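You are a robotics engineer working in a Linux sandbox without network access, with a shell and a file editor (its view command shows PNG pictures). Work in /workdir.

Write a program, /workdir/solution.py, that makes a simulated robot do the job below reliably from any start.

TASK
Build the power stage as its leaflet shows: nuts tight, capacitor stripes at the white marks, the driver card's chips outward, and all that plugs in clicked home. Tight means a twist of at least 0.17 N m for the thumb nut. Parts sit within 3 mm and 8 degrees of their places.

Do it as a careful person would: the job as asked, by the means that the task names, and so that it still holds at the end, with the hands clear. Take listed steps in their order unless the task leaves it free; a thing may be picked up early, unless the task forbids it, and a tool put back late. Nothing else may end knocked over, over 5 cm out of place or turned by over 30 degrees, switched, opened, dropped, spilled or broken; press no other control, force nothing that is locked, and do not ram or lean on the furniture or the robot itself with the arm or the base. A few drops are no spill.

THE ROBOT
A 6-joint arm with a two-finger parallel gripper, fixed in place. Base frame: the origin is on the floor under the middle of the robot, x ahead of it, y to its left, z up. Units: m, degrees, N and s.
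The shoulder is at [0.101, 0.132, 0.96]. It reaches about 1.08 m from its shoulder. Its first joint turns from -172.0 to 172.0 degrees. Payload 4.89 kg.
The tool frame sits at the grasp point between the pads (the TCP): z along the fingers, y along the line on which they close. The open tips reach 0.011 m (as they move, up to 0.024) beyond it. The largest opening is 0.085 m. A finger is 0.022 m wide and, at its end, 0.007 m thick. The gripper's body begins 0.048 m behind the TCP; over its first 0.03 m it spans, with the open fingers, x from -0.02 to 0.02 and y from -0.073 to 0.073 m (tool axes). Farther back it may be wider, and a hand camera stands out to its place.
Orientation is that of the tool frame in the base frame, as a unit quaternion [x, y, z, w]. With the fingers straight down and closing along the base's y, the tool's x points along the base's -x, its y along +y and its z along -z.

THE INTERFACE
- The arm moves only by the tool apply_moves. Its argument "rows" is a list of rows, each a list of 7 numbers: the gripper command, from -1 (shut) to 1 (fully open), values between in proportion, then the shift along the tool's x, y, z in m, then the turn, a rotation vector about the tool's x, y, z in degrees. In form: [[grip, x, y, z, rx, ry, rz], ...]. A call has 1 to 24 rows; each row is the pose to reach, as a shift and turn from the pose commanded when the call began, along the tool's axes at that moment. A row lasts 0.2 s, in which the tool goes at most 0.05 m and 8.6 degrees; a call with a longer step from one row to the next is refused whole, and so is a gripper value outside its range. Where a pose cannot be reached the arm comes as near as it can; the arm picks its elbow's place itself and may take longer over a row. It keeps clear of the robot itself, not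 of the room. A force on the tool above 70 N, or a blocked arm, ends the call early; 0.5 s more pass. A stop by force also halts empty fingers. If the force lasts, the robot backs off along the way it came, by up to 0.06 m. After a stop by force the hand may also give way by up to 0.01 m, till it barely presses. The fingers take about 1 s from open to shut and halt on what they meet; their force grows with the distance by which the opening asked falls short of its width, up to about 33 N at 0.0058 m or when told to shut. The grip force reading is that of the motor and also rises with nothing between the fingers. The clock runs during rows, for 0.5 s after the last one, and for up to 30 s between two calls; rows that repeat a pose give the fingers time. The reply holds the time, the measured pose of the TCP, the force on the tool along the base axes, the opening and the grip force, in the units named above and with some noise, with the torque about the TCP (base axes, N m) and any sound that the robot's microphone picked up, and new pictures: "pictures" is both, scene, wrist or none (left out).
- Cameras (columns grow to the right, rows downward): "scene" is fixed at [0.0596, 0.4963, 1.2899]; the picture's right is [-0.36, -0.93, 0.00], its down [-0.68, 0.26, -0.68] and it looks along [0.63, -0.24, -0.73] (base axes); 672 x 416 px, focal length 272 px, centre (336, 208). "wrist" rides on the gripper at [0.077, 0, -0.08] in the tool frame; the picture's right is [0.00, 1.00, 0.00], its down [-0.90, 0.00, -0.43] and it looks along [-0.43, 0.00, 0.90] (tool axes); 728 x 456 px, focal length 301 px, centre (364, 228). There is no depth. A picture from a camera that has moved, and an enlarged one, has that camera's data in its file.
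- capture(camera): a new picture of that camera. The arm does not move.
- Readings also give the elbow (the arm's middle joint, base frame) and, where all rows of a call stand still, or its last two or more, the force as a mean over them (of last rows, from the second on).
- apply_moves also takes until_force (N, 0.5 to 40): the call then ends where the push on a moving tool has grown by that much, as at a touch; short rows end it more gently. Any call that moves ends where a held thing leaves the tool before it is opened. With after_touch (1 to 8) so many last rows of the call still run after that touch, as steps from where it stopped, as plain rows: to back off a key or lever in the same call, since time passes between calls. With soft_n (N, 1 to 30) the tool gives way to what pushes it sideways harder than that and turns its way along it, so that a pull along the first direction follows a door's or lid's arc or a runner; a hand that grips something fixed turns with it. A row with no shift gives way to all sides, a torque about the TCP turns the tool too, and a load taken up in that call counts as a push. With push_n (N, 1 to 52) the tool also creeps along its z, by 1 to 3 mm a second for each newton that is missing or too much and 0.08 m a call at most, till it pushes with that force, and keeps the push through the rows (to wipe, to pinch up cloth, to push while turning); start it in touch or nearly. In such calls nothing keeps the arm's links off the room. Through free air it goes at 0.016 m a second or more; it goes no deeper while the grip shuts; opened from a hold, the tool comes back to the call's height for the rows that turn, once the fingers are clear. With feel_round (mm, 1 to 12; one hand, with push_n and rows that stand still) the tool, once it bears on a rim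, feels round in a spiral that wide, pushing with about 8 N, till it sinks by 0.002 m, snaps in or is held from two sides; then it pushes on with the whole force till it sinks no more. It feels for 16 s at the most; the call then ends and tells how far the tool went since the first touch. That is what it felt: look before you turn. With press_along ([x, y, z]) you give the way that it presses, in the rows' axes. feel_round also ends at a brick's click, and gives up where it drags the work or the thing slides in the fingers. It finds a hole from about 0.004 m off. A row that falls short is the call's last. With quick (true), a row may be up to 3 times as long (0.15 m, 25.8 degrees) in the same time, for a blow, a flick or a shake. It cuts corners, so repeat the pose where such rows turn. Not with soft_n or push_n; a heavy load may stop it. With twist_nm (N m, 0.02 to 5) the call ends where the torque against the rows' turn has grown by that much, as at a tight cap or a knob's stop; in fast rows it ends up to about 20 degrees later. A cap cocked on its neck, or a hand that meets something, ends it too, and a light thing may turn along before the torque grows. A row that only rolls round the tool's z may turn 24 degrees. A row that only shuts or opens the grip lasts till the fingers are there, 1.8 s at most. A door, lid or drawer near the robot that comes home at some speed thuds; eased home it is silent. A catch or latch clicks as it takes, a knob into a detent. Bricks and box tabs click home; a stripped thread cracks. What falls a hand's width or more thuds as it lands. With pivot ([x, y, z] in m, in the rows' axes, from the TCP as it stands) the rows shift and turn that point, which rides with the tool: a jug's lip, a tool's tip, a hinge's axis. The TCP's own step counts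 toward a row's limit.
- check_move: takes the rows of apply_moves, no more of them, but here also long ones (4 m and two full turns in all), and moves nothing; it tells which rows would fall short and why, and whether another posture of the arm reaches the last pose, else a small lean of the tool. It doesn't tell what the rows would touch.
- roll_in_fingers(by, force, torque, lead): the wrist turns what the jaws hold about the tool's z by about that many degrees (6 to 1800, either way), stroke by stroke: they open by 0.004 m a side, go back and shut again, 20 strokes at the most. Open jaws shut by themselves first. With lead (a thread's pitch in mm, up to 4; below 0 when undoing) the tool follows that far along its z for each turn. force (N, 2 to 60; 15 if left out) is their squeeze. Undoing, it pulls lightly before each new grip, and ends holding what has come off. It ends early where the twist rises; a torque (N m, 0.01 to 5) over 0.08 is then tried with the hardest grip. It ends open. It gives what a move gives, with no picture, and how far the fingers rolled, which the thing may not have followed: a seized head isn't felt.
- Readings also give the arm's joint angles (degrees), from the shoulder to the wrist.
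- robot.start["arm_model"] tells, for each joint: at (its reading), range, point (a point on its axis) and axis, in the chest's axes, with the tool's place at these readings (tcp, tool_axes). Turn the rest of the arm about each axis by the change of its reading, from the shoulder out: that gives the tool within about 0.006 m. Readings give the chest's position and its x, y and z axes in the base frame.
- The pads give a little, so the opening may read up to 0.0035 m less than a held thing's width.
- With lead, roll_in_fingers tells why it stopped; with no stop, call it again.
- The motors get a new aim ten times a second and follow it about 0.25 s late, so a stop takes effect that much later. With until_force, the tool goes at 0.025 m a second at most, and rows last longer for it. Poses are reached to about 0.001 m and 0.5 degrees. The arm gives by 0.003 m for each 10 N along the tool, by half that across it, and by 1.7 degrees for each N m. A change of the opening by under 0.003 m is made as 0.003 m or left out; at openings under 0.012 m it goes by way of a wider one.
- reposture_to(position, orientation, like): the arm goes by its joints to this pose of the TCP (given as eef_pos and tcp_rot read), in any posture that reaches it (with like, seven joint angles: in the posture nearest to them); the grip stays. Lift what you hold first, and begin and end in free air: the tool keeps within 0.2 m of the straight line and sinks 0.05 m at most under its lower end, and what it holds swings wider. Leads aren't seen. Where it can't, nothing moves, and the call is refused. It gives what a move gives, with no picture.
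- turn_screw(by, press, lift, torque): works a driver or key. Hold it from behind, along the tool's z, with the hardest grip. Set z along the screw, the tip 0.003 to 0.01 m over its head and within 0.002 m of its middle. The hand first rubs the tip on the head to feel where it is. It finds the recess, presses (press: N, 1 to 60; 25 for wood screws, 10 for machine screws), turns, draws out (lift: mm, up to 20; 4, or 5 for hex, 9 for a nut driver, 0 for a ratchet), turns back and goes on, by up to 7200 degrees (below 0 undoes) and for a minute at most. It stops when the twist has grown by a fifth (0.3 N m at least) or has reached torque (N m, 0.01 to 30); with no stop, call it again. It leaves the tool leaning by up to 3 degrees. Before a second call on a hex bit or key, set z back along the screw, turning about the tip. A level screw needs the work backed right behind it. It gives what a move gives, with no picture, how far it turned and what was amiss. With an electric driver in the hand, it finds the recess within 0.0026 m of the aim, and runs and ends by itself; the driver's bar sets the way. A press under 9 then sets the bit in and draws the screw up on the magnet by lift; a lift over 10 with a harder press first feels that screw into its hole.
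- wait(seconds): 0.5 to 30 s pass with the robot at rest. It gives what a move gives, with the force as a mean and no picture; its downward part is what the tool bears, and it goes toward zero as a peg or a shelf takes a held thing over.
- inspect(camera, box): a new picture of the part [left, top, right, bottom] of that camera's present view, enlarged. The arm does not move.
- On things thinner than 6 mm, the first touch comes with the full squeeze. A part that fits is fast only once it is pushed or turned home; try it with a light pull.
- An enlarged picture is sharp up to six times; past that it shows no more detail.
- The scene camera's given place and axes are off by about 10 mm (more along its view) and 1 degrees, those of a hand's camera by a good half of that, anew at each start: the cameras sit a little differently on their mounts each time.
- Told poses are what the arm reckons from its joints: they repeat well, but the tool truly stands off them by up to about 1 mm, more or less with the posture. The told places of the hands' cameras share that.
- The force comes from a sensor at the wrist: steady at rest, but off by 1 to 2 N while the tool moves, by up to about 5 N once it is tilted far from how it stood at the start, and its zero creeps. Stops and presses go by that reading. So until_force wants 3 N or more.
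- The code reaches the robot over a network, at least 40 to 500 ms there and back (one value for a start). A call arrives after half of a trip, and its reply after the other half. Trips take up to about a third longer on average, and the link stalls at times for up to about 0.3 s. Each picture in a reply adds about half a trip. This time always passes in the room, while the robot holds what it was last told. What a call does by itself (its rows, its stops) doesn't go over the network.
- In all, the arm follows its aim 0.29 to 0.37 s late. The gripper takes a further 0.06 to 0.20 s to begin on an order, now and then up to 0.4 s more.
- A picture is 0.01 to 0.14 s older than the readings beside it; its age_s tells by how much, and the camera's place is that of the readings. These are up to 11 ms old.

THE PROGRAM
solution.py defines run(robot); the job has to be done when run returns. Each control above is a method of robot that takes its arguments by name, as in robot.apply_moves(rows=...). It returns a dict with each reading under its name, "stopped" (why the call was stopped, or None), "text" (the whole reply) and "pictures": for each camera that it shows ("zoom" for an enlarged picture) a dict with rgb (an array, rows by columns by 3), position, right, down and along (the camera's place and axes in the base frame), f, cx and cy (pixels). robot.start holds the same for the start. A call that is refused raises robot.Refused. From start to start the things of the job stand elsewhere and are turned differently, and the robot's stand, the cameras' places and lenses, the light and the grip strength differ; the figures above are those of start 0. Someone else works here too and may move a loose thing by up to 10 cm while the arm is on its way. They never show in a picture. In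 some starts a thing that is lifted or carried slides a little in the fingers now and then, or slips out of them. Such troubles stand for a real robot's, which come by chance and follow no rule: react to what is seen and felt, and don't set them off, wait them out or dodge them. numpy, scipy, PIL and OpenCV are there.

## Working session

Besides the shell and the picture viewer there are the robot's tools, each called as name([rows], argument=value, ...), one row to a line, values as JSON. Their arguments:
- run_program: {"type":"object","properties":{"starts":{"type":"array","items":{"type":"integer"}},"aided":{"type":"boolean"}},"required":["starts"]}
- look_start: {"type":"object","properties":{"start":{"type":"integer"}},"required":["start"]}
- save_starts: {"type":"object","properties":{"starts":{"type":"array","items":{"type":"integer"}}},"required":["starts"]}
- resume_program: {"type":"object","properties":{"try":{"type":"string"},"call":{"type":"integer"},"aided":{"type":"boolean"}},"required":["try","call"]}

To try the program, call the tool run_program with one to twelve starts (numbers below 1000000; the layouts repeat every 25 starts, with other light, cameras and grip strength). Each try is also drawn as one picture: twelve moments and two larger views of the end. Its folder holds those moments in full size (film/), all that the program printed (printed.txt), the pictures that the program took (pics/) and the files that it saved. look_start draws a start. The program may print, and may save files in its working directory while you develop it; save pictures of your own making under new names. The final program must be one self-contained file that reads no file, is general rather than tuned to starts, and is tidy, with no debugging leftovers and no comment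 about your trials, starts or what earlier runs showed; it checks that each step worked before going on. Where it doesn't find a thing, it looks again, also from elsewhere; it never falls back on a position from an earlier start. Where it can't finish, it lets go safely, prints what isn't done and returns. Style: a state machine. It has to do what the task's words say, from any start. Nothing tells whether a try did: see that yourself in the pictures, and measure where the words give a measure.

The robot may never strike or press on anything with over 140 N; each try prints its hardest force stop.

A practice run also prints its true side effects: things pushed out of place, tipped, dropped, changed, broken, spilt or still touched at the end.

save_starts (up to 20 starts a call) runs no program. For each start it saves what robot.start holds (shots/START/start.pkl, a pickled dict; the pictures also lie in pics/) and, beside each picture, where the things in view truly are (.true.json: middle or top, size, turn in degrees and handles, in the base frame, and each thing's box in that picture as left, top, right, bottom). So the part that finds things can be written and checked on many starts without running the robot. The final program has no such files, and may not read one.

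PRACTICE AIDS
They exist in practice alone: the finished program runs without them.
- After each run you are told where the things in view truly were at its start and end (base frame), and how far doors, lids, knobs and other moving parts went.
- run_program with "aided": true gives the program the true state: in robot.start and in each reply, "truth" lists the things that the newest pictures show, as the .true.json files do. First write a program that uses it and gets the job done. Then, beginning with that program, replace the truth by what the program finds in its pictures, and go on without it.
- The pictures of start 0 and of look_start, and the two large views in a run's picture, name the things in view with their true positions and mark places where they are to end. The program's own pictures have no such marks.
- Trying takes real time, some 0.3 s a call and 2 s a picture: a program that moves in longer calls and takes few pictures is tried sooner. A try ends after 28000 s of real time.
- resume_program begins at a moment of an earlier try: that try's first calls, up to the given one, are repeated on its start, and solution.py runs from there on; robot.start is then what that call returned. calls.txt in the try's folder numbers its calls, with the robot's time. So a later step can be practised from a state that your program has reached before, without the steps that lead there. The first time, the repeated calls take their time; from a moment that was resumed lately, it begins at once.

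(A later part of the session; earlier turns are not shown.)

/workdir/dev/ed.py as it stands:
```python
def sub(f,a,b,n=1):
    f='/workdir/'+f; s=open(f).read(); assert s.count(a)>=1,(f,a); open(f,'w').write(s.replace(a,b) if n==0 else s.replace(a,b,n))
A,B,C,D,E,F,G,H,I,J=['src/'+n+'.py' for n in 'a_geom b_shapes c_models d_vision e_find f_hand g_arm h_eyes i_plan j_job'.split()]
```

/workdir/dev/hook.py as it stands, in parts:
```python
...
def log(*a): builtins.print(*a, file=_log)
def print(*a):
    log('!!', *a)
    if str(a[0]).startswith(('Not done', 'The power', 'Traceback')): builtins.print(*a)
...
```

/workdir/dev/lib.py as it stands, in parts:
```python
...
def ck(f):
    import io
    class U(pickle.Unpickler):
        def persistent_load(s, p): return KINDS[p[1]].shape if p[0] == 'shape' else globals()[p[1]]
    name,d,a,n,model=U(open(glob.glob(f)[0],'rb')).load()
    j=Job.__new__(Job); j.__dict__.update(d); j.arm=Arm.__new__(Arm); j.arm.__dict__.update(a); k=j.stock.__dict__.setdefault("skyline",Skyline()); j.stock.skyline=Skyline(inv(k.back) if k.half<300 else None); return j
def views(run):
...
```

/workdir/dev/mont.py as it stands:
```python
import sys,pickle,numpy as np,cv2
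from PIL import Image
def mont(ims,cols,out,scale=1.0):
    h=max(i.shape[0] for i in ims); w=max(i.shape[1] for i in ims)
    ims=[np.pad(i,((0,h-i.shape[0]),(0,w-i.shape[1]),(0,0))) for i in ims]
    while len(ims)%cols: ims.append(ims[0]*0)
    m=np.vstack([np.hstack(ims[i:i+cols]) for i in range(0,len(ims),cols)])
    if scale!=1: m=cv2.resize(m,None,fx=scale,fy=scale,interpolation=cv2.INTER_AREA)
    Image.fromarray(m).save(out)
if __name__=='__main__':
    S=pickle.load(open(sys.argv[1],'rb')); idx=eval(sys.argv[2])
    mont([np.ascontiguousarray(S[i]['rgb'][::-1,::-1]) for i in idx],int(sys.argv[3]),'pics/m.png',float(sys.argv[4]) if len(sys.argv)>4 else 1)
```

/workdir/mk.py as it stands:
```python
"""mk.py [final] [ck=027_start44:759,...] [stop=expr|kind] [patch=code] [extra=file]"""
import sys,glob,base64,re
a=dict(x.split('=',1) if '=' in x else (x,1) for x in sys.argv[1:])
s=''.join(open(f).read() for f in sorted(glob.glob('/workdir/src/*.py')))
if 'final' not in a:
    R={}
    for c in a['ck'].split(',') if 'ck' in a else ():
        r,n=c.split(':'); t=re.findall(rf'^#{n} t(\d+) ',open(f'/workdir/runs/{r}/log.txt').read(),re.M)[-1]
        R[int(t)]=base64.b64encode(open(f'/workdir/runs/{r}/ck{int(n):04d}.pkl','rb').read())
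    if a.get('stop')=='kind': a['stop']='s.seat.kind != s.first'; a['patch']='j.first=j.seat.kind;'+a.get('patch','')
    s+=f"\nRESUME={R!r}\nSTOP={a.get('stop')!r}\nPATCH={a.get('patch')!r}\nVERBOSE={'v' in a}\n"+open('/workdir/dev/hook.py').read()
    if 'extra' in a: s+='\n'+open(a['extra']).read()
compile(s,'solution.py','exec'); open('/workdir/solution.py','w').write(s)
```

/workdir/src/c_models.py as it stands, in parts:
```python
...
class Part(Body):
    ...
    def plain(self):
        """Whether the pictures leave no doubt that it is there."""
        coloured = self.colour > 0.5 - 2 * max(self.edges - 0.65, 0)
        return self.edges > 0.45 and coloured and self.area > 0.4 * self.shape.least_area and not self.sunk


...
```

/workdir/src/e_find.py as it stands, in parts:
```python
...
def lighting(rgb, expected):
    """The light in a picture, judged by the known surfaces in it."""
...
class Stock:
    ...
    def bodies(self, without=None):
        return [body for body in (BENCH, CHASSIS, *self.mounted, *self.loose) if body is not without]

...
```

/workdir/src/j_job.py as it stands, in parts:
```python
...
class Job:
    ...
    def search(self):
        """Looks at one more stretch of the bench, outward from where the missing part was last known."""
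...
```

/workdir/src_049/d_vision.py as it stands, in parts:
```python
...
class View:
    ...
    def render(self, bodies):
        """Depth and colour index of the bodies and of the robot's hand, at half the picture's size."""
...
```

View /workdir/pics/m.png

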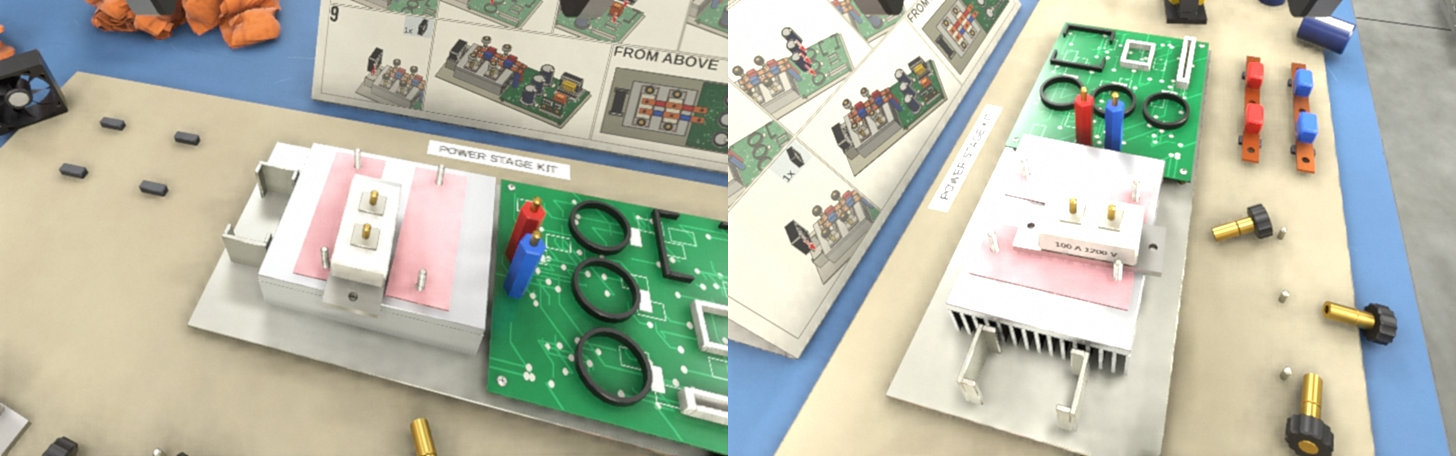

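```bash
cd /workdir && cat > /tmp/e.py <<'EOF'
exec(open('/workdir/dev/ed.py').read())
sub(C,'''        coloured = self.colour > 0.5 - 2 * max(self.edges - 0.65, 0)
        return self.edges > 0.45 and coloured and self.area > 0.4 * self.shape.least_area and not self.sunk
''','''        shown = min(self.area / self.shape.least_area, 3)
        coloured = self.colour > 0.5 / max(shown, 1) - 2 * max(self.edges - 0.65, 0)
        return shown > 0.4 and self.edges > 0.52 - 0.04 * shown and coloured and not self.sunk
''')
EOF
python3 /tmp/e.py; ls shots; cat > dev/t_light.py <<'EOF'
exec(open('/workdir/dev/lib.py').read())
import re
out=[]
for f in sorted(glob.glob('runs/0[234]*_start*/log.txt')):
    L=open(f).read(); r=f[5:-8]; m=re.search(r'^#(\d+) t\d+ LOCATE plate',L,re.M)
    if not m or not L.startswith('#0 '): continue
    V=views(r); n=int(m[1]); v=V[[k for k in sorted(V.keys()) if k>n][0]]; j=ck(f'runs/{r}/ck{n:04d}.pkl')
    d,ex=v.render(j.stock.bodies()); rgb=cv2.resize(v.rgb,d.shape[::-1],interpolation=cv2.INTER_AREA)
    p0=sorted(glob.glob(f'runs/{r}/pics/*wrist.png'))
    out.append((lighting(rgb,ex).round(2).tolist(),r))
for o in sorted(out)[:6]+sorted(out)[-10:]: print(o)
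EOF
python3 dev/t_light.py
```

```text
0
1
10
11
12
13
14
15
16
17
18
19
2
3
4
5
6
7
8
9
([0.83, 0.86, 0.87], '022_start8')
([0.84, 0.87, 0.85], '044_start38')
([0.85, 0.87, 0.88], '049_start58')
([0.87, 0.83, 0.78], '026_start11')
([0.87, 0.83, 0.79], '022_start11')
([0.89, 0.85, 0.82], '049_start50')
([1.21, 1.18, 1.19], '044_start62')
([1.25, 1.25, 1.23], '037_start31')
([1.26, 1.32, 1.35], '027_start26')
([1.27, 1.26, 1.25], '026_start16')
([1.31, 1.26, 1.25], '022_start9')
([1.32, 1.3, 1.29], '049_start51')
([1.33, 1.32, 1.31], '049_start60')
([1.33, 1.33, 1.34], '044_start39')
([1.36, 1.39, 1.46], '044_start40')
([1.39, 1.46, 1.52], '027_start37')
```

save_starts(starts=[51,27,26,100,101,102,103,104,105,106,107,108,109,110,111,112,113,114,115,116])

```text
shots/51: start.pkl, pics/000_scene.true.json, pics/000_wrist.true.json
shots/27: start.pkl, pics/000_scene.true.json, pics/000_wrist.true.json
shots/26: start.pkl, pics/000_scene.true.json, pics/000_wrist.true.json
shots/100: start.pkl, pics/000_scene.true.json, pics/000_wrist.true.json
shots/101: start.pkl, pics/000_scene.true.json, pics/000_wrist.true.json
shots/102: start.pkl, pics/000_scene.true.json, pics/000_wrist.true.json
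shots/103: start.pkl, pics/000_scene.true.json, pics/000_wrist.true.json
shots/104: start.pkl, pics/000_scene.true.json, pics/000_wrist.true.json
shots/105: start.pkl, pics/000_scene.true.json, pics/000_wrist.true.json
shots/106: start.pkl, pics/000_scene.true.json, pics/000_wrist.true.json
shots/107: start.pkl, pics/000_scene.true.json, pics/000_wrist.true.json
shots/108: start.pkl, pics/000_scene.true.json, pics/000_wrist.true.json
shots/109: start.pkl, pics/000_scene.true.json, pics/000_wrist.true.json
shots/110: start.pkl, pics/000_scene.true.json, pics/000_wrist.true.json
shots/111: start.pkl, pics/000_scene.true.json, pics/000_wrist.true.json
shots/112: start.pkl, pics/000_scene.true.json, pics/000_wrist.true.json
shots/113: start.pkl, pics/000_scene.true.json, pics/000_wrist.true.json
shots/114: start.pkl, pics/000_scene.true.json, pics/000_wrist.true.json
shots/115: start.pkl, pics/000_scene.true.json, pics/000_wrist.true.json
shots/116: start.pkl, pics/000_scene.true.json, pics/000_wrist.true.json
```

```bash
cd /workdir && cat > dev/t_bri.py <<'EOF'
import glob,numpy as np,cv2,os
R=[]
for d in glob.glob('shots/*'):
    im=cv2.imread(d+'/pics/000_wrist.png')[...,::-1].astype(np.float32); g=im.mean(2)
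    noise=np.median(np.abs(g-cv2.GaussianBlur(g,(0,0),1.0)))
    sharp=np.percentile(np.abs(cv2.Laplacian(g,cv2.CV_32F)),99.5)/np.percentile(np.abs(cv2.Laplacian(cv2.GaussianBlur(g,(0,0),1.5),cv2.CV_32F)),99.5)
    R.append((round(float(np.median(g))),round(float(g.mean())),round(float((im.max(2)>250).mean()*100),1),round(float(im[...,0].mean()/im[...,2].mean()),2),round(float(noise),2),round(float(sharp),1),os.path.basename(d)))
for r in sorted(R,key=lambda r:r[1]): print(r,end=' ')
EOF
python3 dev/t_bri.py
```

```text
(75, 85, 0.0, 0.98, 0.88, 6.8, '8') (88, 88, 0.0, 0.93, 1.23, 5.3, '111') (77, 93, 0.0, 1.01, 1.38, 3.5, '13') (85, 94, 0.0, 1.1, 0.5, 6.4, '11') (94, 97, 0.2, 1.14, 0.78, 14.6, '19') (88, 99, 0.0, 0.94, 1.27, 8.1, '3') (94, 100, 0.0, 1.18, 0.59, 7.1, '4') (110, 101, 0.6, 0.92, 1.23, 6.1, '109') (104, 101, 0.0, 0.99, 0.88, 7.9, '12') (100, 102, 0.1, 1.09, 0.53, 3.4, '10') (92, 102, 0.7, 1.01, 0.58, 5.2, '1') (109, 104, 0.7, 0.95, 0.55, 13.3, '113') (101, 105, 0.2, 1.02, 1.17, 16.8, '5') (105, 107, 1.1, 1.07, 0.87, 4.0, '112') (113, 109, 0.6, 0.97, 0.86, 10.4, '110') (103, 111, 1.1, 1.08, 0.52, 6.7, '104') (105, 111, 0.1, 0.98, 1.05, 6.0, '103') (107, 112, 0.2, 1.08, 0.5, 4.6, '102') (110, 112, 0.0, 1.01, 0.84, 4.0, '7') (102, 115, 1.2, 0.94, 1.06, 10.2, '108') (116, 117, 0.4, 1.0, 0.7, 4.3, '2') (119, 118, 2.5, 1.02, 1.57, 12.7, '100') (114, 120, 0.7, 1.11, 1.27, 12.4, '114') (109, 121, 4.1, 1.01, 0.63, 17.4, '0') (133, 122, 2.2, 0.85, 0.6, 5.1, '9') (110, 124, 6.9, 1.07, 1.24, 7.7, '6') (116, 124, 5.1, 1.01, 0.91, 6.6, '105') (118, 124, 2.1, 1.04, 1.0, 6.9, '116') (121, 126, 0.6, 0.94, 0.61, 6.2, '27') (127, 128, 6.6, 1.13, 1.42, 3.6, '14') (129, 131, 2.9, 1.08, 1.18, 4.5, '115') (137, 136, 2.3, 0.95, 0.75, 7.6, '107') (129, 138, 0.2, 1.03, 0.98, 15.6,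 '101') (137, 142, 5.6, 0.98, 1.12, 18.1, '15') (130, 147, 8.5, 0.93, 1.45, 8.6, '106') (142, 149, 8.7, 1.05, 0.55, 7.7, '18') (157, 149, 0.5, 1.01, 0.71, 7.0, '16') (168, 161, 7.9, 0.88, 0.66, 5.0, '17') (180, 178, 19.7, 0.93, 0.7, 6.7, '26') (195, 184, 17.6, 1.02, 0.61, 5.1, '51') 
```

```bash
cd /workdir && python3 mk.py ck=049_start51:110,049_start55:141,049_start60:620 stop=kind "patch=j.stock.skyline=Skyline(inv(j.stock.skyline.back));j.stock.doubted=[];j.troubles=1"
```

```text
(no output)
```

resume_program(try="049_start51", call=110)

```text
start 51: the program ran to its end; ended at 388 s after 53 calls; force stops 0; side effects: none; picture: runs/051_start51/film.png
truly, at the start (base frame, m): pink insulator plate middle [0.507, 0.691, 0.759], turned -45.0 degrees; white switching module middle [0.341, 0.571, 0.769], turned -145.0 degrees; pink insulator plate middle [0.454, 0.744, 0.759], turned -45.0 degrees; white switching module middle [0.266, 0.658, 0.769], turned 145.0 degrees; small square fan middle [0.41, 0.818, 0.78], turned -89.0 degrees; thumb nut middle [0.404, 0.496, 0.76], turned -102.0 degrees; thumb nut middle [0.456, 0.455, 0.76], turned -106.0 degrees; thumb nut middle [0.479, 0.385, 0.756], turned -133.0 degrees; thumb nut middle [0.568, 0.405, 0.76], turned 10.0 degrees; red bus bar middle [0.662, 0.302, 0.766], turned -45.0 degrees; blue bus bar middle [0.631, 0.27, 0.766], turned -45.0 degrees; striped capacitor middle [0.698, 0.164, 0.767], turned 119.0 degrees; striped capacitor middle [0.79, 0.146, 0.775], turned -10.0 degrees; striped capacitor middle [0.871, 0.107, 0.768], turned 175.0 degrees; main transformer middle [0.825, 0.253, 0.778], turned -33.0 degrees; orange start relay middle [0.801, 0.065, 0.761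], turned -65.0 degrees
truly, at the end (base frame, m): pink insulator plate middle [0.637, 0.504, 0.797], turned -45.0 degrees; white switching module middle [0.596, 0.547, 0.817], turned 135.0 degrees; pink insulator plate middle [0.595, 0.546, 0.797], turned -44.0 degrees; white switching module middle [0.637, 0.504, 0.817], turned -45.0 degrees; small square fan middle [0.41, 0.818, 0.78], turned -89.0 degrees; thumb nut middle [0.404, 0.496, 0.76], turned -102.0 degrees; thumb nut middle [0.456, 0.455, 0.76], turned -106.0 degrees; thumb nut middle [0.479, 0.385, 0.756], turned -134.0 degrees; thumb nut middle [0.568, 0.405, 0.76], turned 10.0 degrees; red bus bar middle [0.662, 0.302, 0.766], turned -45.0 degrees; blue bus bar middle [0.631, 0.27, 0.766], turned -45.0 degrees; striped capacitor middle [0.698, 0.164, 0.767], turned 119.0 degrees; striped capacitor middle [0.79, 0.146, 0.775], turned -10.0 degrees; orange start relay middle [0.801, 0.065, 0.761], turned -65.0 degrees; power chassis middle [0.669, 0.472, 0.793], turned -45.0 degrees; long kitting board middle [0.645, 0.447, 0.751], turned -45.0 degrees
```

resume_program(try="049_start55", call=141)

```text
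start 55: the program ran to its end; ended at 480 s after 35 calls; force stops 0; side effects: none; picture: runs/052_start55/film.png
truly, at the start (base frame, m): pink insulator plate middle [0.472, 0.655, 0.759], turned -45.0 degrees; white switching module middle [0.362, 0.511, 0.769], turned -91.0 degrees; pink insulator plate middle [0.419, 0.709, 0.759], turned -45.0 degrees; white switching module middle [0.343, 0.626, 0.769], turned -60.0 degrees; small square fan middle [0.243, 0.675, 0.77], turned -47.0 degrees; thumb nut middle [0.408, 0.45, 0.77], turned -45.0 degrees; thumb nut middle [0.476, 0.436, 0.76], turned 120.0 degrees; thumb nut middle [0.505, 0.397, 0.76], turned 134.0 degrees; thumb nut middle [0.544, 0.329, 0.76], turned -112.0 degrees; red bus bar middle [0.627, 0.267, 0.766], turned -45.0 degrees; blue bus bar middle [0.578, 0.22, 0.759], turned 119.0 degrees; striped capacitor middle [0.743, 0.207, 0.767], turned 161.0 degrees; striped capacitor middle [0.803, 0.172, 0.767], turned 127.0 degrees; striped capacitor middle [0.926, 0.162, 0.767], turned 76.0 degrees; main transformer middle [0.841, 0.002, 0.762], turned -144.0 degrees; orange start relay middle [0.844, 0.078, 0.761], turned 140.0 degrees
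truly, at the end (base frame, m): pink insulator plate middle [0.603, 0.468, 0.797], turned -45.0 degrees; white switching module middle [0.56, 0.511, 0.817], turned 135.0 degrees; pink insulator plate middle [0.561, 0.51, 0.797], turned -45.0 degrees; white switching module middle [0.603, 0.468, 0.817], turned -45.0 degrees; small square fan middle [0.243, 0.675, 0.77], turned -47.0 degrees; thumb nut middle [0.368, 0.535, 0.76], turned -180.0 degrees; thumb nut middle [0.459, 0.43, 0.76], turned -173.0 degrees; thumb nut middle [0.508, 0.4, 0.76], turned 79.0 degrees; thumb nut middle [0.547, 0.327, 0.76], turned -57.0 degrees; red bus bar middle [0.627, 0.267, 0.766], turned -45.0 degrees; blue bus bar middle [0.578, 0.22, 0.759], turned 119.0 degrees; striped capacitor middle [0.741, 0.208, 0.768], turned 158.0 degrees; striped capacitor middle [0.801, 0.174, 0.768], turned 127.0 degrees; striped capacitor middle [0.926, 0.164, 0.768], turned 76.0 degrees; main transformer middle [0.841, 0.002, 0.762], turned -144.0 degrees; orange start relay middle [0.844, 0.078, 0.761], turned 140.0 degrees
```

resume_program(try="049_start60", call=620)

```text
start 60: the program ran to its end; ended at 2032 s after 46 calls; force stops 0; side effects: none; picture: runs/053_start60/film.png
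truly, at the start (base frame, m): pink insulator plate middle [0.507, 0.762, 0.759], turned -45.0 degrees; white switching module middle [0.404, 0.652, 0.769], turned -41.0 degrees; pink insulator plate middle [0.454, 0.815, 0.759], turned -45.0 degrees; white switching module middle [0.314, 0.683, 0.769], turned 177.0 degrees; small square fan middle [0.348, 0.786, 0.78], turned -37.0 degrees; thumb nut middle [0.418, 0.582, 0.76], turned 10.0 degrees; thumb nut middle [0.479, 0.521, 0.77], turned -45.0 degrees; thumb nut middle [0.514, 0.486, 0.77], turned -45.0 degrees; thumb nut middle [0.553, 0.434, 0.76], turned 54.0 degrees; red bus bar middle [0.662, 0.373, 0.766], turned -45.0 degrees; blue bus bar middle [0.631, 0.341, 0.766], turned -45.0 degrees; striped capacitor middle [0.744, 0.299, 0.767], turned -117.0 degrees; striped capacitor middle [0.789, 0.188, 0.767], turned 163.0 degrees; striped capacitor middle [0.832, 0.139, 0.767], turned 145.0 degrees; main transformer middle [0.801, 0.338, 0.772], turned -30.0 degrees; orange start relay middle [0.959, 0.234, 0.761], turned 71.0 degrees
truly, at the end (base frame, m): pink insulator plate middle [0.638, 0.574, 0.797], turned -44.0 degrees; white switching module middle [0.595, 0.617, 0.817], turned -45.0 degrees; pink insulator plate middle [0.595, 0.618, 0.797], turned -45.0 degrees; white switching module middle [0.638, 0.575, 0.817], turned 135.0 degrees; small square fan middle [0.553, 0.66, 0.786], turned -45.0 degrees; thumb nut middle [0.567, 0.589, 0.823], turned -8.0 degrees; thumb nut middle [0.623, 0.645, 0.823], turned -39.0 degrees; thumb nut middle [0.666, 0.603, 0.823], turned 100.0 degrees; thumb nut middle [0.609, 0.546, 0.823], turned -111.0 degrees; red bus bar middle [0.646, 0.583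, 0.835], turned -45.0 degrees; blue bus bar middle [0.629, 0.566, 0.835], turned 135.0 degrees; striped capacitor middle [0.686, 0.458, 0.793], turned -47.0 degrees; striped capacitor middle [0.754, 0.526, 0.793], turned -47.0 degrees; striped capacitor middle [0.72, 0.492, 0.793], turned -46.0 degrees; main transformer middle [0.803, 0.474, 0.796], turned -45.0 degrees; orange start relay middle [0.763, 0.434, 0.783], turned -45.0 degrees
The power stage is built.
```

```bash
cd /workdir && grep -c "stripe_turn" src/*.py | grep -v ":0"; grep -n "shown = \|LEAFLET = " src/*.py; for r in 051_start51 052_start55 053_start60; do echo == $r; grep '^!!' runs/$r/log.txt; done; python3 mk.py extra=dev/x_drop.py && ls -la solution.py
```

```text
src/e_find.py:1
src/j_job.py:2
src/c_models.py:130:LEAFLET = Shape([Solid([(s * LEAFLET_HALF, y + z / LEAFLET_SLOPE, z) for s in (-1, 1) for y in (2, 5) for z in (0, 270)], "white")])
src/c_models.py:156:        shown = min(self.area / self.shape.least_area, 3)
== 051_start51
== 052_start55
== 053_start60
!! The power stage is built.
-rw-r--r-- 1 agent agent 115609 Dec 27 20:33 solution.py
```

run_program(starts=[111,106,61,63,64,65,66,67,68,69])

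```text
start 111: the program ran to its end; ended at 2375 s after 754 calls; force stops 0; side effects: none; picture: runs/054_start111/film.png
truly, at the start (base frame, m): pink insulator plate middle [0.436, 0.832, 0.759], turned -45.0 degrees; white switching module middle [0.334, 0.723, 0.769], turned -41.0 degrees; pink insulator plate middle [0.383, 0.885, 0.759], turned -45.0 degrees; white switching module middle [0.259, 0.85, 0.769], turned 175.0 degrees; small square fan middle [0.199, 0.776, 0.78], turned 107.0 degrees; thumb nut middle [0.363, 0.582, 0.76], turned 75.0 degrees; thumb nut middle [0.408, 0.592, 0.77], turned -45.0 degrees; thumb nut middle [0.443, 0.556, 0.77], turned -45.0 degrees; thumb nut middle [0.469, 0.468, 0.758], turned -93.0 degrees; red bus bar middle [0.592, 0.443, 0.766], turned -45.0 degrees; blue bus bar middle [0.56, 0.412, 0.766], turned -45.0 degrees; striped capacitor middle [0.689, 0.354, 0.767], turned 101.0 degrees; striped capacitor middle [0.823, 0.376, 0.767], turned -179.0 degrees; striped capacitor middle [0.872, 0.316, 0.767], turned -168.0 degrees; main transformer middle [0.838, 0.196, 0.762], turned 57.0 degrees; orange start relay middle [0.865, 0.503, 0.761], turned 172.0 degrees
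truly, at the end (base frame, m): pink insulator plate middle [0.567, 0.644, 0.797], turned -44.0 degrees; white switching module middle [0.567, 0.645, 0.817], turned 135.0 degrees; pink insulator plate middle [0.525, 0.688, 0.797], turned -44.0 degrees; white switching module middle [0.525, 0.687, 0.817], turned -45.0 degrees; small square fan middle [0.483, 0.73, 0.786], turned 135.0 degrees; thumb nut middle [0.539, 0.617, 0.823], turned -55.0 degrees; thumb nut middle [0.553, 0.716, 0.823], turned -67.0 degrees; thumb nut middle [0.595, 0.673, 0.823], turned -62.0 degrees; thumb nut middle [0.496, 0.659, 0.823], turned 44.0 degrees; red bus bar middle [0.576, 0.653, 0.835], turned 136.0 degrees; blue bus bar middle [0.559, 0.636, 0.835], turned -45.0 degrees; striped capacitor middle [0.65, 0.562, 0.793], turned -46.0 degrees; striped capacitor middle [0.616, 0.528, 0.793], turned -47.0 degrees; striped capacitor middle [0.684, 0.596, 0.793], turned -47.0 degrees; main transformer middle [0.732, 0.544, 0.796], turned -45.0 degrees; orange start relay middle [0.693, 0.505, 0.783], turned 135.0 degrees
The power stage is built.

start 106: the program ran to its end; ended at 3064 s after 1097 calls; force stops 0; side effects: none; picture: runs/054_start106/film.png
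truly, at the start (base frame, m): pink insulator plate middle [0.436, 0.691, 0.759], turned -45.0 degrees; white switching module middle [0.334, 0.581, 0.769], turned -41.0 degrees; pink insulator plate middle [0.383, 0.744, 0.759], turned -45.0 degrees; white switching module middle [0.284, 0.631, 0.769], turned -51.0 degrees; small square fan middle [0.222, 0.726, 0.777], turned -166.0 degrees; thumb nut middle [0.377, 0.535, 0.76], turned 175.0 degrees; thumb nut middle [0.425, 0.477, 0.76], turned -91.0 degrees; thumb nut middle [0.443, 0.415, 0.77], turned -45.0 degrees; thumb nut middle [0.493, 0.383, 0.76], turned -106.0 degrees; red bus bar middle [0.592, 0.302, 0.766], turned -45.0 degrees; blue bus bar middle [0.52, 0.262, 0.756], turned -83.0 degrees; striped capacitor middle [0.627, 0.102, 0.758], turned -127.0 degrees; striped capacitor middle [0.72, 0.146, 0.775], turned -10.0 degrees; striped capacitor middle [0.844, 0.041, 0.758], turned -79.0 degrees; main transformer middle [0.774, 0.275, 0.772], turned 15.0 degrees; orange start relay middle [0.73, 0.205, 0.761], turned 138.0 degrees
truly, at the end (base frame, m): pink insulator plate middle [0.567, 0.504, 0.797], turned -45.0 degrees; white switching module middle [0.567, 0.504, 0.817], turned -45.0 degrees; pink insulator plate middle [0.524, 0.546, 0.797], turned -45.0 degrees; white switching module middle [0.524, 0.547, 0.817], turned -45.0 degrees; small square fan middle [0.482, 0.588, 0.786], turned 135.0 degrees; thumb nut middle [0.496, 0.518, 0.823], turned -159.0 degrees; thumb nut middle [0.553, 0.574, 0.823], turned 112.0 degrees; thumb nut middle [0.595, 0.532, 0.823], turned -70.0 degrees; thumb nut middle [0.539, 0.475, 0.823], turned 4.0 degrees; red bus bar middle [0.575, 0.512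, 0.835], turned 135.0 degrees; blue bus bar middle [0.558, 0.495, 0.835], turned -45.0 degrees; striped capacitor middle [0.616, 0.387, 0.793], turned -45.0 degrees; striped capacitor middle [0.684, 0.455, 0.793], turned -45.0 degrees; striped capacitor middle [0.65, 0.421, 0.793], turned -46.0 degrees; main transformer middle [0.732, 0.404, 0.796], turned -45.0 degrees; orange start relay middle [0.693, 0.364, 0.783], turned 136.0 degrees
The power stage is built.

start 61: the program ran to its end; ended at 2441 s after 809 calls; force stops 0; side effects: none; picture: runs/054_start61/film.png
truly, at the start (base frame, m): pink insulator plate middle [0.436, 0.832, 0.759], turned -45.0 degrees; white switching module middle [0.334, 0.723, 0.769], turned -41.0 degrees; pink insulator plate middle [0.383, 0.885, 0.759], turned -45.0 degrees; white switching module middle [0.259, 0.85, 0.769], turned 175.0 degrees; small square fan middle [0.199, 0.776, 0.78], turned 107.0 degrees; thumb nut middle [0.363, 0.582, 0.76], turned 75.0 degrees; thumb nut middle [0.408, 0.592, 0.77], turned -45.0 degrees; thumb nut middle [0.443, 0.556, 0.77], turned -45.0 degrees; thumb nut middle [0.469, 0.468, 0.758], turned -93.0 degrees; red bus bar middle [0.592, 0.443, 0.766], turned -45.0 degrees; blue bus bar middle [0.56, 0.412, 0.766], turned -45.0 degrees; striped capacitor middle [0.689, 0.354, 0.767], turned 101.0 degrees; striped capacitor middle [0.823, 0.376, 0.767], turned -179.0 degrees; striped capacitor middle [0.872, 0.316, 0.767], turned -168.0 degrees; main transformer middle [0.838, 0.196, 0.762], turned 57.0 degrees; orange start relay middle [0.865, 0.503, 0.761], turned 172.0 degrees
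truly, at the end (base frame, m): pink insulator plate middle [0.568, 0.645, 0.797], turned -45.0 degrees; white switching module middle [0.568, 0.645, 0.817], turned -45.0 degrees; pink insulator plate middle [0.524, 0.688, 0.797], turned 135.0 degrees; white switching module middle [0.525, 0.688, 0.817], turned -45.0 degrees; small square fan middle [0.483, 0.73, 0.786], turned 135.0 degrees; thumb nut middle [0.496, 0.659, 0.823], turned -65.0 degrees; thumb nut middle [0.595, 0.673, 0.823], turned 108.0 degrees; thumb nut middle [0.553, 0.715, 0.823], turned -44.0 degrees; thumb nut middle [0.539, 0.616, 0.823], turned 145.0 degrees; red bus bar middle [0.576, 0.653, 0.835], turned 135.0 degrees; blue bus bar middle [0.559, 0.636, 0.835], turned -45.0 degrees; striped capacitor middle [0.616, 0.528, 0.793], turned -46.0 degrees; striped capacitor middle [0.684, 0.596, 0.793], turned -46.0 degrees; striped capacitor middle [0.65, 0.562, 0.793], turned -46.0 degrees; main transformer middle [0.733, 0.544, 0.796], turned 135.0 degrees; orange start relay middle [0.693, 0.505, 0.783], turned 135.0 degrees
The power stage is built.

start 63: the program ran to its end; ended at 2364 s after 810 calls; force stops 0; side effects: none; picture: runs/054_start63/film.png
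truly, at the start (base frame, m): pink insulator plate middle [0.436, 0.832, 0.759], turned -45.0 degrees; white switching module middle [0.332, 0.697, 0.769], turned -68.0 degrees; pink insulator plate middle [0.383, 0.885, 0.759], turned -45.0 degrees; white switching module middle [0.202, 0.807, 0.769], turned 162.0 degrees; small square fan middle [0.247, 0.925, 0.752], turned 173.0 degrees; thumb nut middle [0.329, 0.598, 0.756], turned -158.0 degrees; thumb nut middle [0.405, 0.64, 0.76], turned -118.0 degrees; thumb nut middle [0.443, 0.556, 0.77], turned -45.0 degrees; thumb nut middle [0.506, 0.543, 0.76], turned 129.0 degrees; red bus bar middle [0.592, 0.443, 0.766], turned -45.0 degrees; blue bus bar middle [0.56, 0.412, 0.766], turned -45.0 degrees; striped capacitor middle [0.684, 0.345, 0.768], turned 95.0 degrees; striped capacitor middle [0.769, 0.331, 0.768], turned -135.0 degrees; striped capacitor middle [0.864, 0.374, 0.768], turned 149.0 degrees; main transformer middle [0.783, 0.431, 0.772], turned -158.0 degrees; orange start relay middle [0.855, 0.233, 0.756], turned 176.0 degrees
truly, at the end (base frame, m): pink insulator plate middle [0.567, 0.645, 0.797], turned -46.0 degrees; white switching module middle [0.567, 0.645, 0.817], turned 135.0 degrees; pink insulator plate middle [0.524, 0.687, 0.797], turned 134.0 degrees; white switching module middle [0.524, 0.687, 0.817], turned 135.0 degrees; small square fan middle [0.482, 0.73, 0.786], turned -45.0 degrees; thumb nut middle [0.553, 0.716, 0.823], turned -154.0 degrees; thumb nut middle [0.539, 0.617, 0.823], turned 133.0 degrees; thumb nut middle [0.595, 0.673, 0.823], turned -104.0 degrees; thumb nut middle [0.496, 0.659, 0.823], turned 151.0 degrees; red bus bar middle [0.576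, 0.654, 0.835], turned 135.0 degrees; blue bus bar middle [0.559, 0.637, 0.835], turned -45.0 degrees; striped capacitor middle [0.65, 0.562, 0.793], turned -45.0 degrees; striped capacitor middle [0.616, 0.528, 0.793], turned -45.0 degrees; striped capacitor middle [0.684, 0.596, 0.793], turned -46.0 degrees; main transformer middle [0.733, 0.545, 0.796], turned -45.0 degrees; orange start relay middle [0.693, 0.505, 0.783], turned 135.0 degrees
The power stage is built.

start 64: the program ran to its end; ended at 2340 s after 721 calls; force stops 0; side effects: none; picture: runs/054_start64/film.png
truly, at the start (base frame, m): pink insulator plate middle [0.401, 0.655, 0.759], turned -45.0 degrees; white switching module middle [0.298, 0.546, 0.769], turned -41.0 degrees; pink insulator plate middle [0.348, 0.709, 0.759], turned -45.0 degrees; white switching module middle [0.209, 0.619, 0.769], turned -137.0 degrees; small square fan middle [0.326, 0.781, 0.78], turned 27.0 degrees; thumb nut middle [0.27, 0.459, 0.76], turned -92.0 degrees; thumb nut middle [0.354, 0.399, 0.76], turned -131.0 degrees; thumb nut middle [0.432, 0.403, 0.76], turned 18.0 degrees; thumb nut middle [0.444, 0.329, 0.76], turned 5.0 degrees; red bus bar middle [0.556, 0.267, 0.766], turned -45.0 degrees; blue bus bar middle [0.525, 0.235, 0.766], turned -45.0 degrees; striped capacitor middle [0.638, 0.157, 0.775], turned -95.0 degrees; striped capacitor middle [0.705, 0.11, 0.768], turned 160.0 degrees; striped capacitor middle [0.74, 0.04, 0.768], turned 89.0 degrees; main transformer middle [0.755, 0.26, 0.772], turned 162.0 degrees; orange start relay middle [0.771, 0.089, 0.761], turned 160.0 degrees
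truly, at the end (base frame, m): pink insulator plate middle [0.532, 0.469, 0.797], turned -45.0 degrees; white switching module middle [0.489, 0.51, 0.817], turned -45.0 degrees; pink insulator plate middle [0.489, 0.51, 0.797], turned 135.0 degrees; white switching module middle [0.531, 0.468, 0.817], turned -46.0 degrees; small square fan middle [0.447, 0.553, 0.786], turned -45.0 degrees; thumb nut middle [0.56, 0.496, 0.823], turned -50.0 degrees; thumb nut middle [0.461, 0.482, 0.823], turned 23.0 degrees; thumb nut middle [0.503, 0.44, 0.823], turned 33.0 degrees; thumb nut middle [0.518, 0.539, 0.823], turned 146.0 degrees; red bus bar middle [0.54, 0.477, 0.835], turned 135.0 degrees; blue bus bar middle [0.523, 0.46, 0.835], turned 135.0 degrees; striped capacitor middle [0.648, 0.419, 0.793], turned -45.0 degrees; striped capacitor middle [0.58, 0.351, 0.793], turned -46.0 degrees; striped capacitor middle [0.614, 0.385, 0.793], turned -46.0 degrees; main transformer middle [0.697, 0.367, 0.796], turned 135.0 degrees; orange start relay middle [0.657, 0.328, 0.783], turned -45.0 degrees
The power stage is built.

start 65: the program ran to its end; ended at 2685 s after 932 calls; force stops 0; side effects: none; picture: runs/054_start65/film.png
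truly, at the start (base frame, m): pink insulator plate middle [0.507, 0.691, 0.759], turned -45.0 degrees; white switching module middle [0.383, 0.52, 0.769], turned 20.0 degrees; pink insulator plate middle [0.454, 0.744, 0.759], turned -45.0 degrees; white switching module middle [0.355, 0.631, 0.769], turned -51.0 degrees; small square fan middle [0.348, 0.716, 0.78], turned -37.0 degrees; thumb nut middle [0.444, 0.558, 0.76], turned 174.0 degrees; thumb nut middle [0.479, 0.45, 0.77], turned -45.0 degrees; thumb nut middle [0.514, 0.415, 0.77], turned -45.0 degrees; thumb nut middle [0.553, 0.394, 0.76], turned 61.0 degrees; red bus bar middle [0.663, 0.302, 0.766], turned -45.0 degrees; blue bus bar middle [0.631, 0.27, 0.766], turned -45.0 degrees; striped capacitor middle [0.682, 0.134, 0.758], turned -125.0 degrees; striped capacitor middle [0.835, 0.207, 0.768], turned 137.0 degrees; striped capacitor middle [0.919, 0.236, 0.768], turned -40.0 degrees; main transformer middle [0.773, 0.057, 0.766], turned -47.0 degrees; orange start relay middle [1.01, 0.272, 0.761], turned -35.0 degrees
truly, at the end (base frame, m): pink insulator plate middle [0.638, 0.503, 0.797], turned -45.0 degrees; white switching module middle [0.638, 0.504, 0.817], turned 135.0 degrees; pink insulator plate middle [0.596, 0.547, 0.797], turned -45.0 degrees; white switching module middle [0.595, 0.546, 0.817], turned 134.0 degrees; small square fan middle [0.553, 0.589, 0.786], turned -45.0 degrees; thumb nut middle [0.567, 0.518, 0.823], turned 85.0 degrees; thumb nut middle [0.666, 0.532, 0.823], turned -111.0 degrees; thumb nut middle [0.624, 0.574, 0.823], turned 144.0 degrees; thumb nut middle [0.609, 0.476, 0.823], turned -31.0 degrees; red bus bar middle [0.646, 0.512, 0.835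], turned 135.0 degrees; blue bus bar middle [0.629, 0.495, 0.835], turned 135.0 degrees; striped capacitor middle [0.686, 0.387, 0.793], turned -45.0 degrees; striped capacitor middle [0.72, 0.421, 0.793], turned -47.0 degrees; striped capacitor middle [0.754, 0.455, 0.793], turned -46.0 degrees; main transformer middle [0.803, 0.403, 0.796], turned 135.0 degrees; orange start relay middle [0.763, 0.363, 0.783], turned -45.0 degrees
The power stage is built.

start 66: the program ran to its end; ended at 2250 s after 669 calls; force stops 0; side effects: none; picture: runs/054_start66/film.png
truly, at the start (base frame, m): pink insulator plate middle [0.542, 0.655, 0.759], turned -45.0 degrees; white switching module middle [0.462, 0.549, 0.769], turned -31.0 degrees; pink insulator plate middle [0.489, 0.709, 0.759], turned -45.0 degrees; white switching module middle [0.368, 0.55, 0.769], turned -58.0 degrees; small square fan middle [0.31, 0.597, 0.78], turned 158.0 degrees; thumb nut middle [0.435, 0.462, 0.76], turned -28.0 degrees; thumb nut middle [0.548, 0.442, 0.76], turned 33.0 degrees; thumb nut middle [0.549, 0.38, 0.77], turned -45.0 degrees; thumb nut middle [0.54, 0.325, 0.757], turned -93.0 degrees; red bus bar middle [0.645, 0.297, 0.76], turned -48.0 degrees; blue bus bar middle [0.666, 0.235, 0.766], turned -45.0 degrees; striped capacitor middle [0.786, 0.189, 0.768], turned 72.0 degrees; striped capacitor middle [0.934, 0.153, 0.768], turned -162.0 degrees; striped capacitor middle [0.865, 0.008, 0.767], turned 42.0 degrees; main transformer middle [0.861, 0.217, 0.778], turned -33.0 degrees; orange start relay middle [0.874, 0.069, 0.761], turned -112.0 degrees
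truly, at the end (base frame, m): pink insulator plate middle [0.673, 0.469, 0.797], turned -45.0 degrees; white switching module middle [0.673, 0.468, 0.817], turned 135.0 degrees; pink insulator plate middle [0.631, 0.511, 0.797], turned -45.0 degrees; white switching module middle [0.63, 0.51, 0.817], turned -45.0 degrees; small square fan middle [0.589, 0.553, 0.786], turned 135.0 degrees; thumb nut middle [0.659, 0.539, 0.823], turned -152.0 degrees; thumb nut middle [0.645, 0.44, 0.823], turned -83.0 degrees; thumb nut middle [0.702, 0.496, 0.823], turned -66.0 degrees; thumb nut middle [0.603, 0.482, 0.823], turned -84.0 degrees; red bus bar middle [0.682, 0.477, 0.835], turned 135.0 degrees; blue bus bar middle [0.665, 0.46, 0.835], turned 135.0 degrees; striped capacitor middle [0.79, 0.419, 0.793], turned -47.0 degrees; striped capacitor middle [0.756, 0.385, 0.793], turned -46.0 degrees; striped capacitor middle [0.722, 0.351, 0.793], turned -47.0 degrees; main transformer middle [0.839, 0.368, 0.796], turned -45.0 degrees; orange start relay middle [0.799, 0.328, 0.783], turned 135.0 degrees
The power stage is built.

start 67: the program ran to its end; ended at 2402 s after 776 calls; force stops 0; side effects: none; picture: runs/054_start67/film.png
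truly, at the start (base frame, m): pink insulator plate middle [0.578, 0.691, 0.759], turned -45.0 degrees; white switching module middle [0.491, 0.56, 0.769], turned -49.0 degrees; pink insulator plate middle [0.525, 0.744, 0.759], turned -45.0 degrees; white switching module middle [0.426, 0.631, 0.769], turned -51.0 degrees; small square fan middle [0.419, 0.716, 0.78], turned -37.0 degrees; thumb nut middle [0.438, 0.504, 0.76], turned -87.0 degrees; thumb nut middle [0.496, 0.431, 0.756], turned -158.0 degrees; thumb nut middle [0.56, 0.416, 0.76], turned 98.0 degrees; thumb nut middle [0.653, 0.373, 0.76], turned -31.0 degrees; red bus bar middle [0.733, 0.302, 0.766], turned -45.0 degrees; blue bus bar middle [0.677, 0.269, 0.757], turned -21.0 degrees; striped capacitor middle [0.783, 0.18, 0.768], turned 119.0 degrees; striped capacitor middle [0.889, 0.141, 0.768], turned -77.0 degrees; striped capacitor middle [1.085, 0.058, 0.758], turned -1.0 degrees; main transformer middle [0.898, 0.27, 0.772], turned -60.0 degrees; orange start relay middle [1.064, 0.162, 0.756], turned 58.0 degrees
truly, at the end (base frame, m): pink insulator plate middle [0.709, 0.504, 0.797], turned -45.0 degrees; white switching module middle [0.709, 0.504, 0.817], turned -45.0 degrees; pink insulator plate middle [0.666, 0.546, 0.797], turned -45.0 degrees; white switching module middle [0.666, 0.546, 0.817], turned 135.0 degrees; small square fan middle [0.624, 0.589, 0.786], turned 135.0 degrees; thumb nut middle [0.638, 0.518, 0.823], turned -13.0 degrees; thumb nut middle [0.737, 0.532, 0.823], turned 174.0 degrees; thumb nut middle [0.694, 0.574, 0.823], turned -131.0 degrees; thumb nut middle [0.68, 0.475, 0.823], turned -149.0 degrees; red bus bar middle [0.717, 0.512,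 0.835], turned 135.0 degrees; blue bus bar middle [0.7, 0.495, 0.835], turned -45.0 degrees; striped capacitor middle [0.757, 0.387, 0.793], turned -46.0 degrees; striped capacitor middle [0.825, 0.455, 0.793], turned -48.0 degrees; striped capacitor middle [0.791, 0.421, 0.793], turned -47.0 degrees; main transformer middle [0.874, 0.403, 0.796], turned -45.0 degrees; orange start relay middle [1.069, 0.159, 0.751], turned 53.0 degrees
The power stage is built.

start 68: the program ran to its end; ended at 2909 s after 958 calls; force stops 0; side effects: none; picture: runs/054_start68/film.png
truly, at the start (base frame, m): pink insulator plate middle [0.436, 0.62, 0.759], turned -45.0 degrees; white switching module middle [0.334, 0.511, 0.769], turned -41.0 degrees; pink insulator plate middle [0.383, 0.673, 0.759], turned -45.0 degrees; white switching module middle [0.284, 0.56, 0.769], turned -51.0 degrees; small square fan middle [0.264, 0.666, 0.78], turned -112.0 degrees; thumb nut middle [0.328, 0.41, 0.76], turned 166.0 degrees; thumb nut middle [0.376, 0.333, 0.754], turned 177.0 degrees; thumb nut middle [0.474, 0.325, 0.76], turned -169.0 degrees; thumb nut middle [0.52, 0.3, 0.76], turned 77.0 degrees; red bus bar middle [0.581, 0.22, 0.761], turned -45.0 degrees; blue bus bar middle [0.56, 0.199, 0.766], turned -45.0 degrees; striped capacitor middle [0.663, 0.117, 0.768], turned -53.0 degrees; striped capacitor middle [0.721, 0.051, 0.768], turned 174.0 degrees; striped capacitor middle [0.811, 0.106, 0.768], turned -3.0 degrees; main transformer middle [0.726, 0.174, 0.772], turned -75.0 degrees; orange start relay middle [0.873, 0.258, 0.761], turned -133.0 degrees
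truly, at the end (base frame, m): pink insulator plate middle [0.567, 0.433, 0.797], turned -45.0 degrees; white switching module middle [0.567, 0.433, 0.817], turned -45.0 degrees; pink insulator plate middle [0.525, 0.475, 0.797], turned 135.0 degrees; white switching module middle [0.525, 0.475, 0.817], turned 135.0 degrees; small square fan middle [0.483, 0.518, 0.786], turned -45.0 degrees; thumb nut middle [0.553, 0.504, 0.823], turned 91.0 degrees; thumb nut middle [0.539, 0.405, 0.823], turned 5.0 degrees; thumb nut middle [0.496, 0.447, 0.823], turned 31.0 degrees; thumb nut middle [0.595, 0.461, 0.823], turned -27.0 degrees; red bus bar middle [0.576, 0.442, 0.835], turned 135.0 degrees; blue bus bar middle [0.559, 0.425, 0.835], turned 135.0 degrees; striped capacitor middle [0.616, 0.316, 0.793], turned -46.0 degrees; striped capacitor middle [0.65, 0.35, 0.793], turned -46.0 degrees; striped capacitor middle [0.684, 0.384, 0.793], turned -46.0 degrees; main transformer middle [0.732, 0.333, 0.796], turned -45.0 degrees; orange start relay middle [0.693, 0.293, 0.783], turned 135.0 degrees
The power stage is built.

start 69: the program ran to its end; ended at 2570 s after 893 calls; force stops 0; side effects: none; picture: runs/054_start69/film.png
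truly, at the start (base frame, m): pink insulator plate middle [0.542, 0.656, 0.759], turned -45.0 degrees; white switching module middle [0.46, 0.557, 0.769], turned -70.0 degrees; pink insulator plate middle [0.489, 0.709, 0.759], turned -45.0 degrees; white switching module middle [0.351, 0.667, 0.769], turned 84.0 degrees; small square fan middle [0.455, 0.784, 0.78], turned -134.0 degrees; thumb nut middle [0.443, 0.453, 0.76], turned -60.0 degrees; thumb nut middle [0.537, 0.443, 0.76], turned 140.0 degrees; thumb nut middle [0.519, 0.347, 0.758], turned -158.0 degrees; thumb nut middle [0.585, 0.345, 0.77], turned -45.0 degrees; red bus bar middle [0.698, 0.267, 0.766], turned -45.0 degrees; blue bus bar middle [0.666, 0.235, 0.766], turned -45.0 degrees; striped capacitor middle [0.738, 0.155, 0.768], turned 52.0 degrees; striped capacitor middle [0.728, 0.101, 0.763], turned -5.0 degrees; striped capacitor middle [0.92, 0.158, 0.768], turned 133.0 degrees; main transformer middle [0.844, 0.214, 0.772], turned 76.0 degrees; orange start relay middle [0.944, 0.095, 0.761], turned -177.0 degrees
truly, at the end (base frame, m): pink insulator plate middle [0.674, 0.469, 0.797], turned -45.0 degrees; white switching module middle [0.673, 0.469, 0.817], turned -45.0 degrees; pink insulator plate middle [0.631, 0.511, 0.797], turned -45.0 degrees; white switching module middle [0.631, 0.511, 0.817], turned -45.0 degrees; small square fan middle [0.589, 0.554, 0.786], turned -45.0 degrees; thumb nut middle [0.645, 0.44, 0.823], turned -114.0 degrees; thumb nut middle [0.603, 0.483, 0.823], turned 129.0 degrees; thumb nut middle [0.659, 0.539, 0.823], turned 174.0 degrees; thumb nut middle [0.702, 0.497, 0.823], turned -60.0 degrees; red bus bar middle [0.682, 0.477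, 0.835], turned 135.0 degrees; blue bus bar middle [0.665, 0.46, 0.835], turned 135.0 degrees; striped capacitor middle [0.721, 0.352, 0.793], turned -46.0 degrees; striped capacitor middle [0.756, 0.386, 0.793], turned -45.0 degrees; striped capacitor middle [0.79, 0.42, 0.793], turned -46.0 degrees; main transformer middle [0.839, 0.368, 0.796], turned -45.0 degrees; orange start relay middle [0.799, 0.329, 0.783], turned -45.0 degrees
The power stage is built.
```

```bash
cd /workdir; for s in 111 106 61 63 64 65 66 67 68 69; do echo "== $s drops $(grep -c '!! DROP' runs/054_start$s/log.txt)"; grep -n '^!!' runs/054_start$s/log.txt | grep -v "dropped on purpose\|DROP\|is built" | cut -c1-130 | awk '{k=$0; sub(/^[0-9]+:/,"",k); if(k!=p) print; p=k}' | head -20; done
```

```text
== 111 drops 8
== 106 drops 10
632:!! The blue bar does not show where it should.
== 61 drops 7
== 63 drops 11
== 64 drops 6
== 65 drops 7
904:!! GRASP: the fingers met something beside the relay
== 66 drops 7
330:!! SET_DOWN: the part slipped in the fingers
394:!! The red bar is not where it was.
== 67 drops 7
702:!! LOCATE: no way to take the relay
785:!! GIVE UP relay
== 68 drops 8
57:!! ALIGN: the part slipped in the fingers
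500:!! The red bar is not where it was.
739:!! ALIGN: the part slipped in the fingers
== 69 drops 8
196:!! The nut is not where it was.
350:!! The red bar is not where it was.
```

```bash
cd /workdir && grep -n -m1 "LOCATE relay" runs/054_start67/log.txt; awk '/LOCATE relay/{c=1} c' runs/054_start67/log.txt | grep -v "CHOOSE" | cut -c1-210 | head -50
```

```text
701:#598 t2031 LOCATE relay
#598 t2031 LOCATE relay
!! LOCATE: no way to take the relay
dump failed 139988739996848
#602 t2037 RECOVER relay
   #604 apply_moves {'until_force': 15} p[385.88 -15.21 180.8 ] F[ 1.42  1.27 -0.2 ] w85.1  
dump failed 139988739996848
dump failed 139988739996848
#604 t2046 LOCATE relay
!! LOCATE: no way to take the relay
dump failed 139988739996848
#608 t2050 RECOVER relay
   #610 apply_moves {'until_force': 15} p[424.28 -55.86 179.6 ] F[-0.28  0.99  0.4 ] w85.1  
dump failed 139988739996848
dump failed 139988739996848
#610 t2058 LOCATE relay
!! LOCATE: no way to take the relay
dump failed 139988739996848
#614 t2062 RECOVER relay
   #616 apply_moves {'until_force': 15} p[386.73 -15.35 180.1 ] F[0.92 1.2  0.  ] w85.1  
dump failed 139988739996848
dump failed 139988739996848
#616 t2070 LOCATE relay
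!! LOCATE: no way to take the relay
dump failed 139988739996848
#620 t2074 RECOVER relay
   #622 apply_moves {'until_force': 15} p[424.28 -55.72 179.4 ] F[ 0.36  1.34 -0.7 ] w85.1  
dump failed 139988739996848
dump failed 139988739996848
#622 t2083 LOCATE relay
!! LOCATE: no way to take the relay
dump failed 139988739996848
#626 t2086 RECOVER relay
   #628 apply_moves {'until_force': 15} p[386.23 -15.99 180.  ] F[0.85 1.13 0.3 ] w85.1  
dump failed 139988739996848
dump failed 139988739996848
#628 t2095 LOCATE relay
!! LOCATE: no way to take the relay
dump failed 139988739996848
#632 t2099 RECOVER relay
   #634 apply_moves {'until_force': 15} p[443.44 -60.91 180.  ] F[-0.14  1.27  0.6 ] w85.1  
dump failed 139988739996848
dump failed 139988739996848
#634 t2108 LOCATE relay
!! LOCATE: no way to take the relay
dump failed 139988739996848
#638 t2112 RECOVER relay
   #640 apply_moves {'until_force': 15} p[394.13 -31.7  180.1 ] F[0.85 1.7  0.1 ] w85.1  
dump failed 139988739996848
dump failed 139988739996848
#640 t2120 LOCATE relay
```

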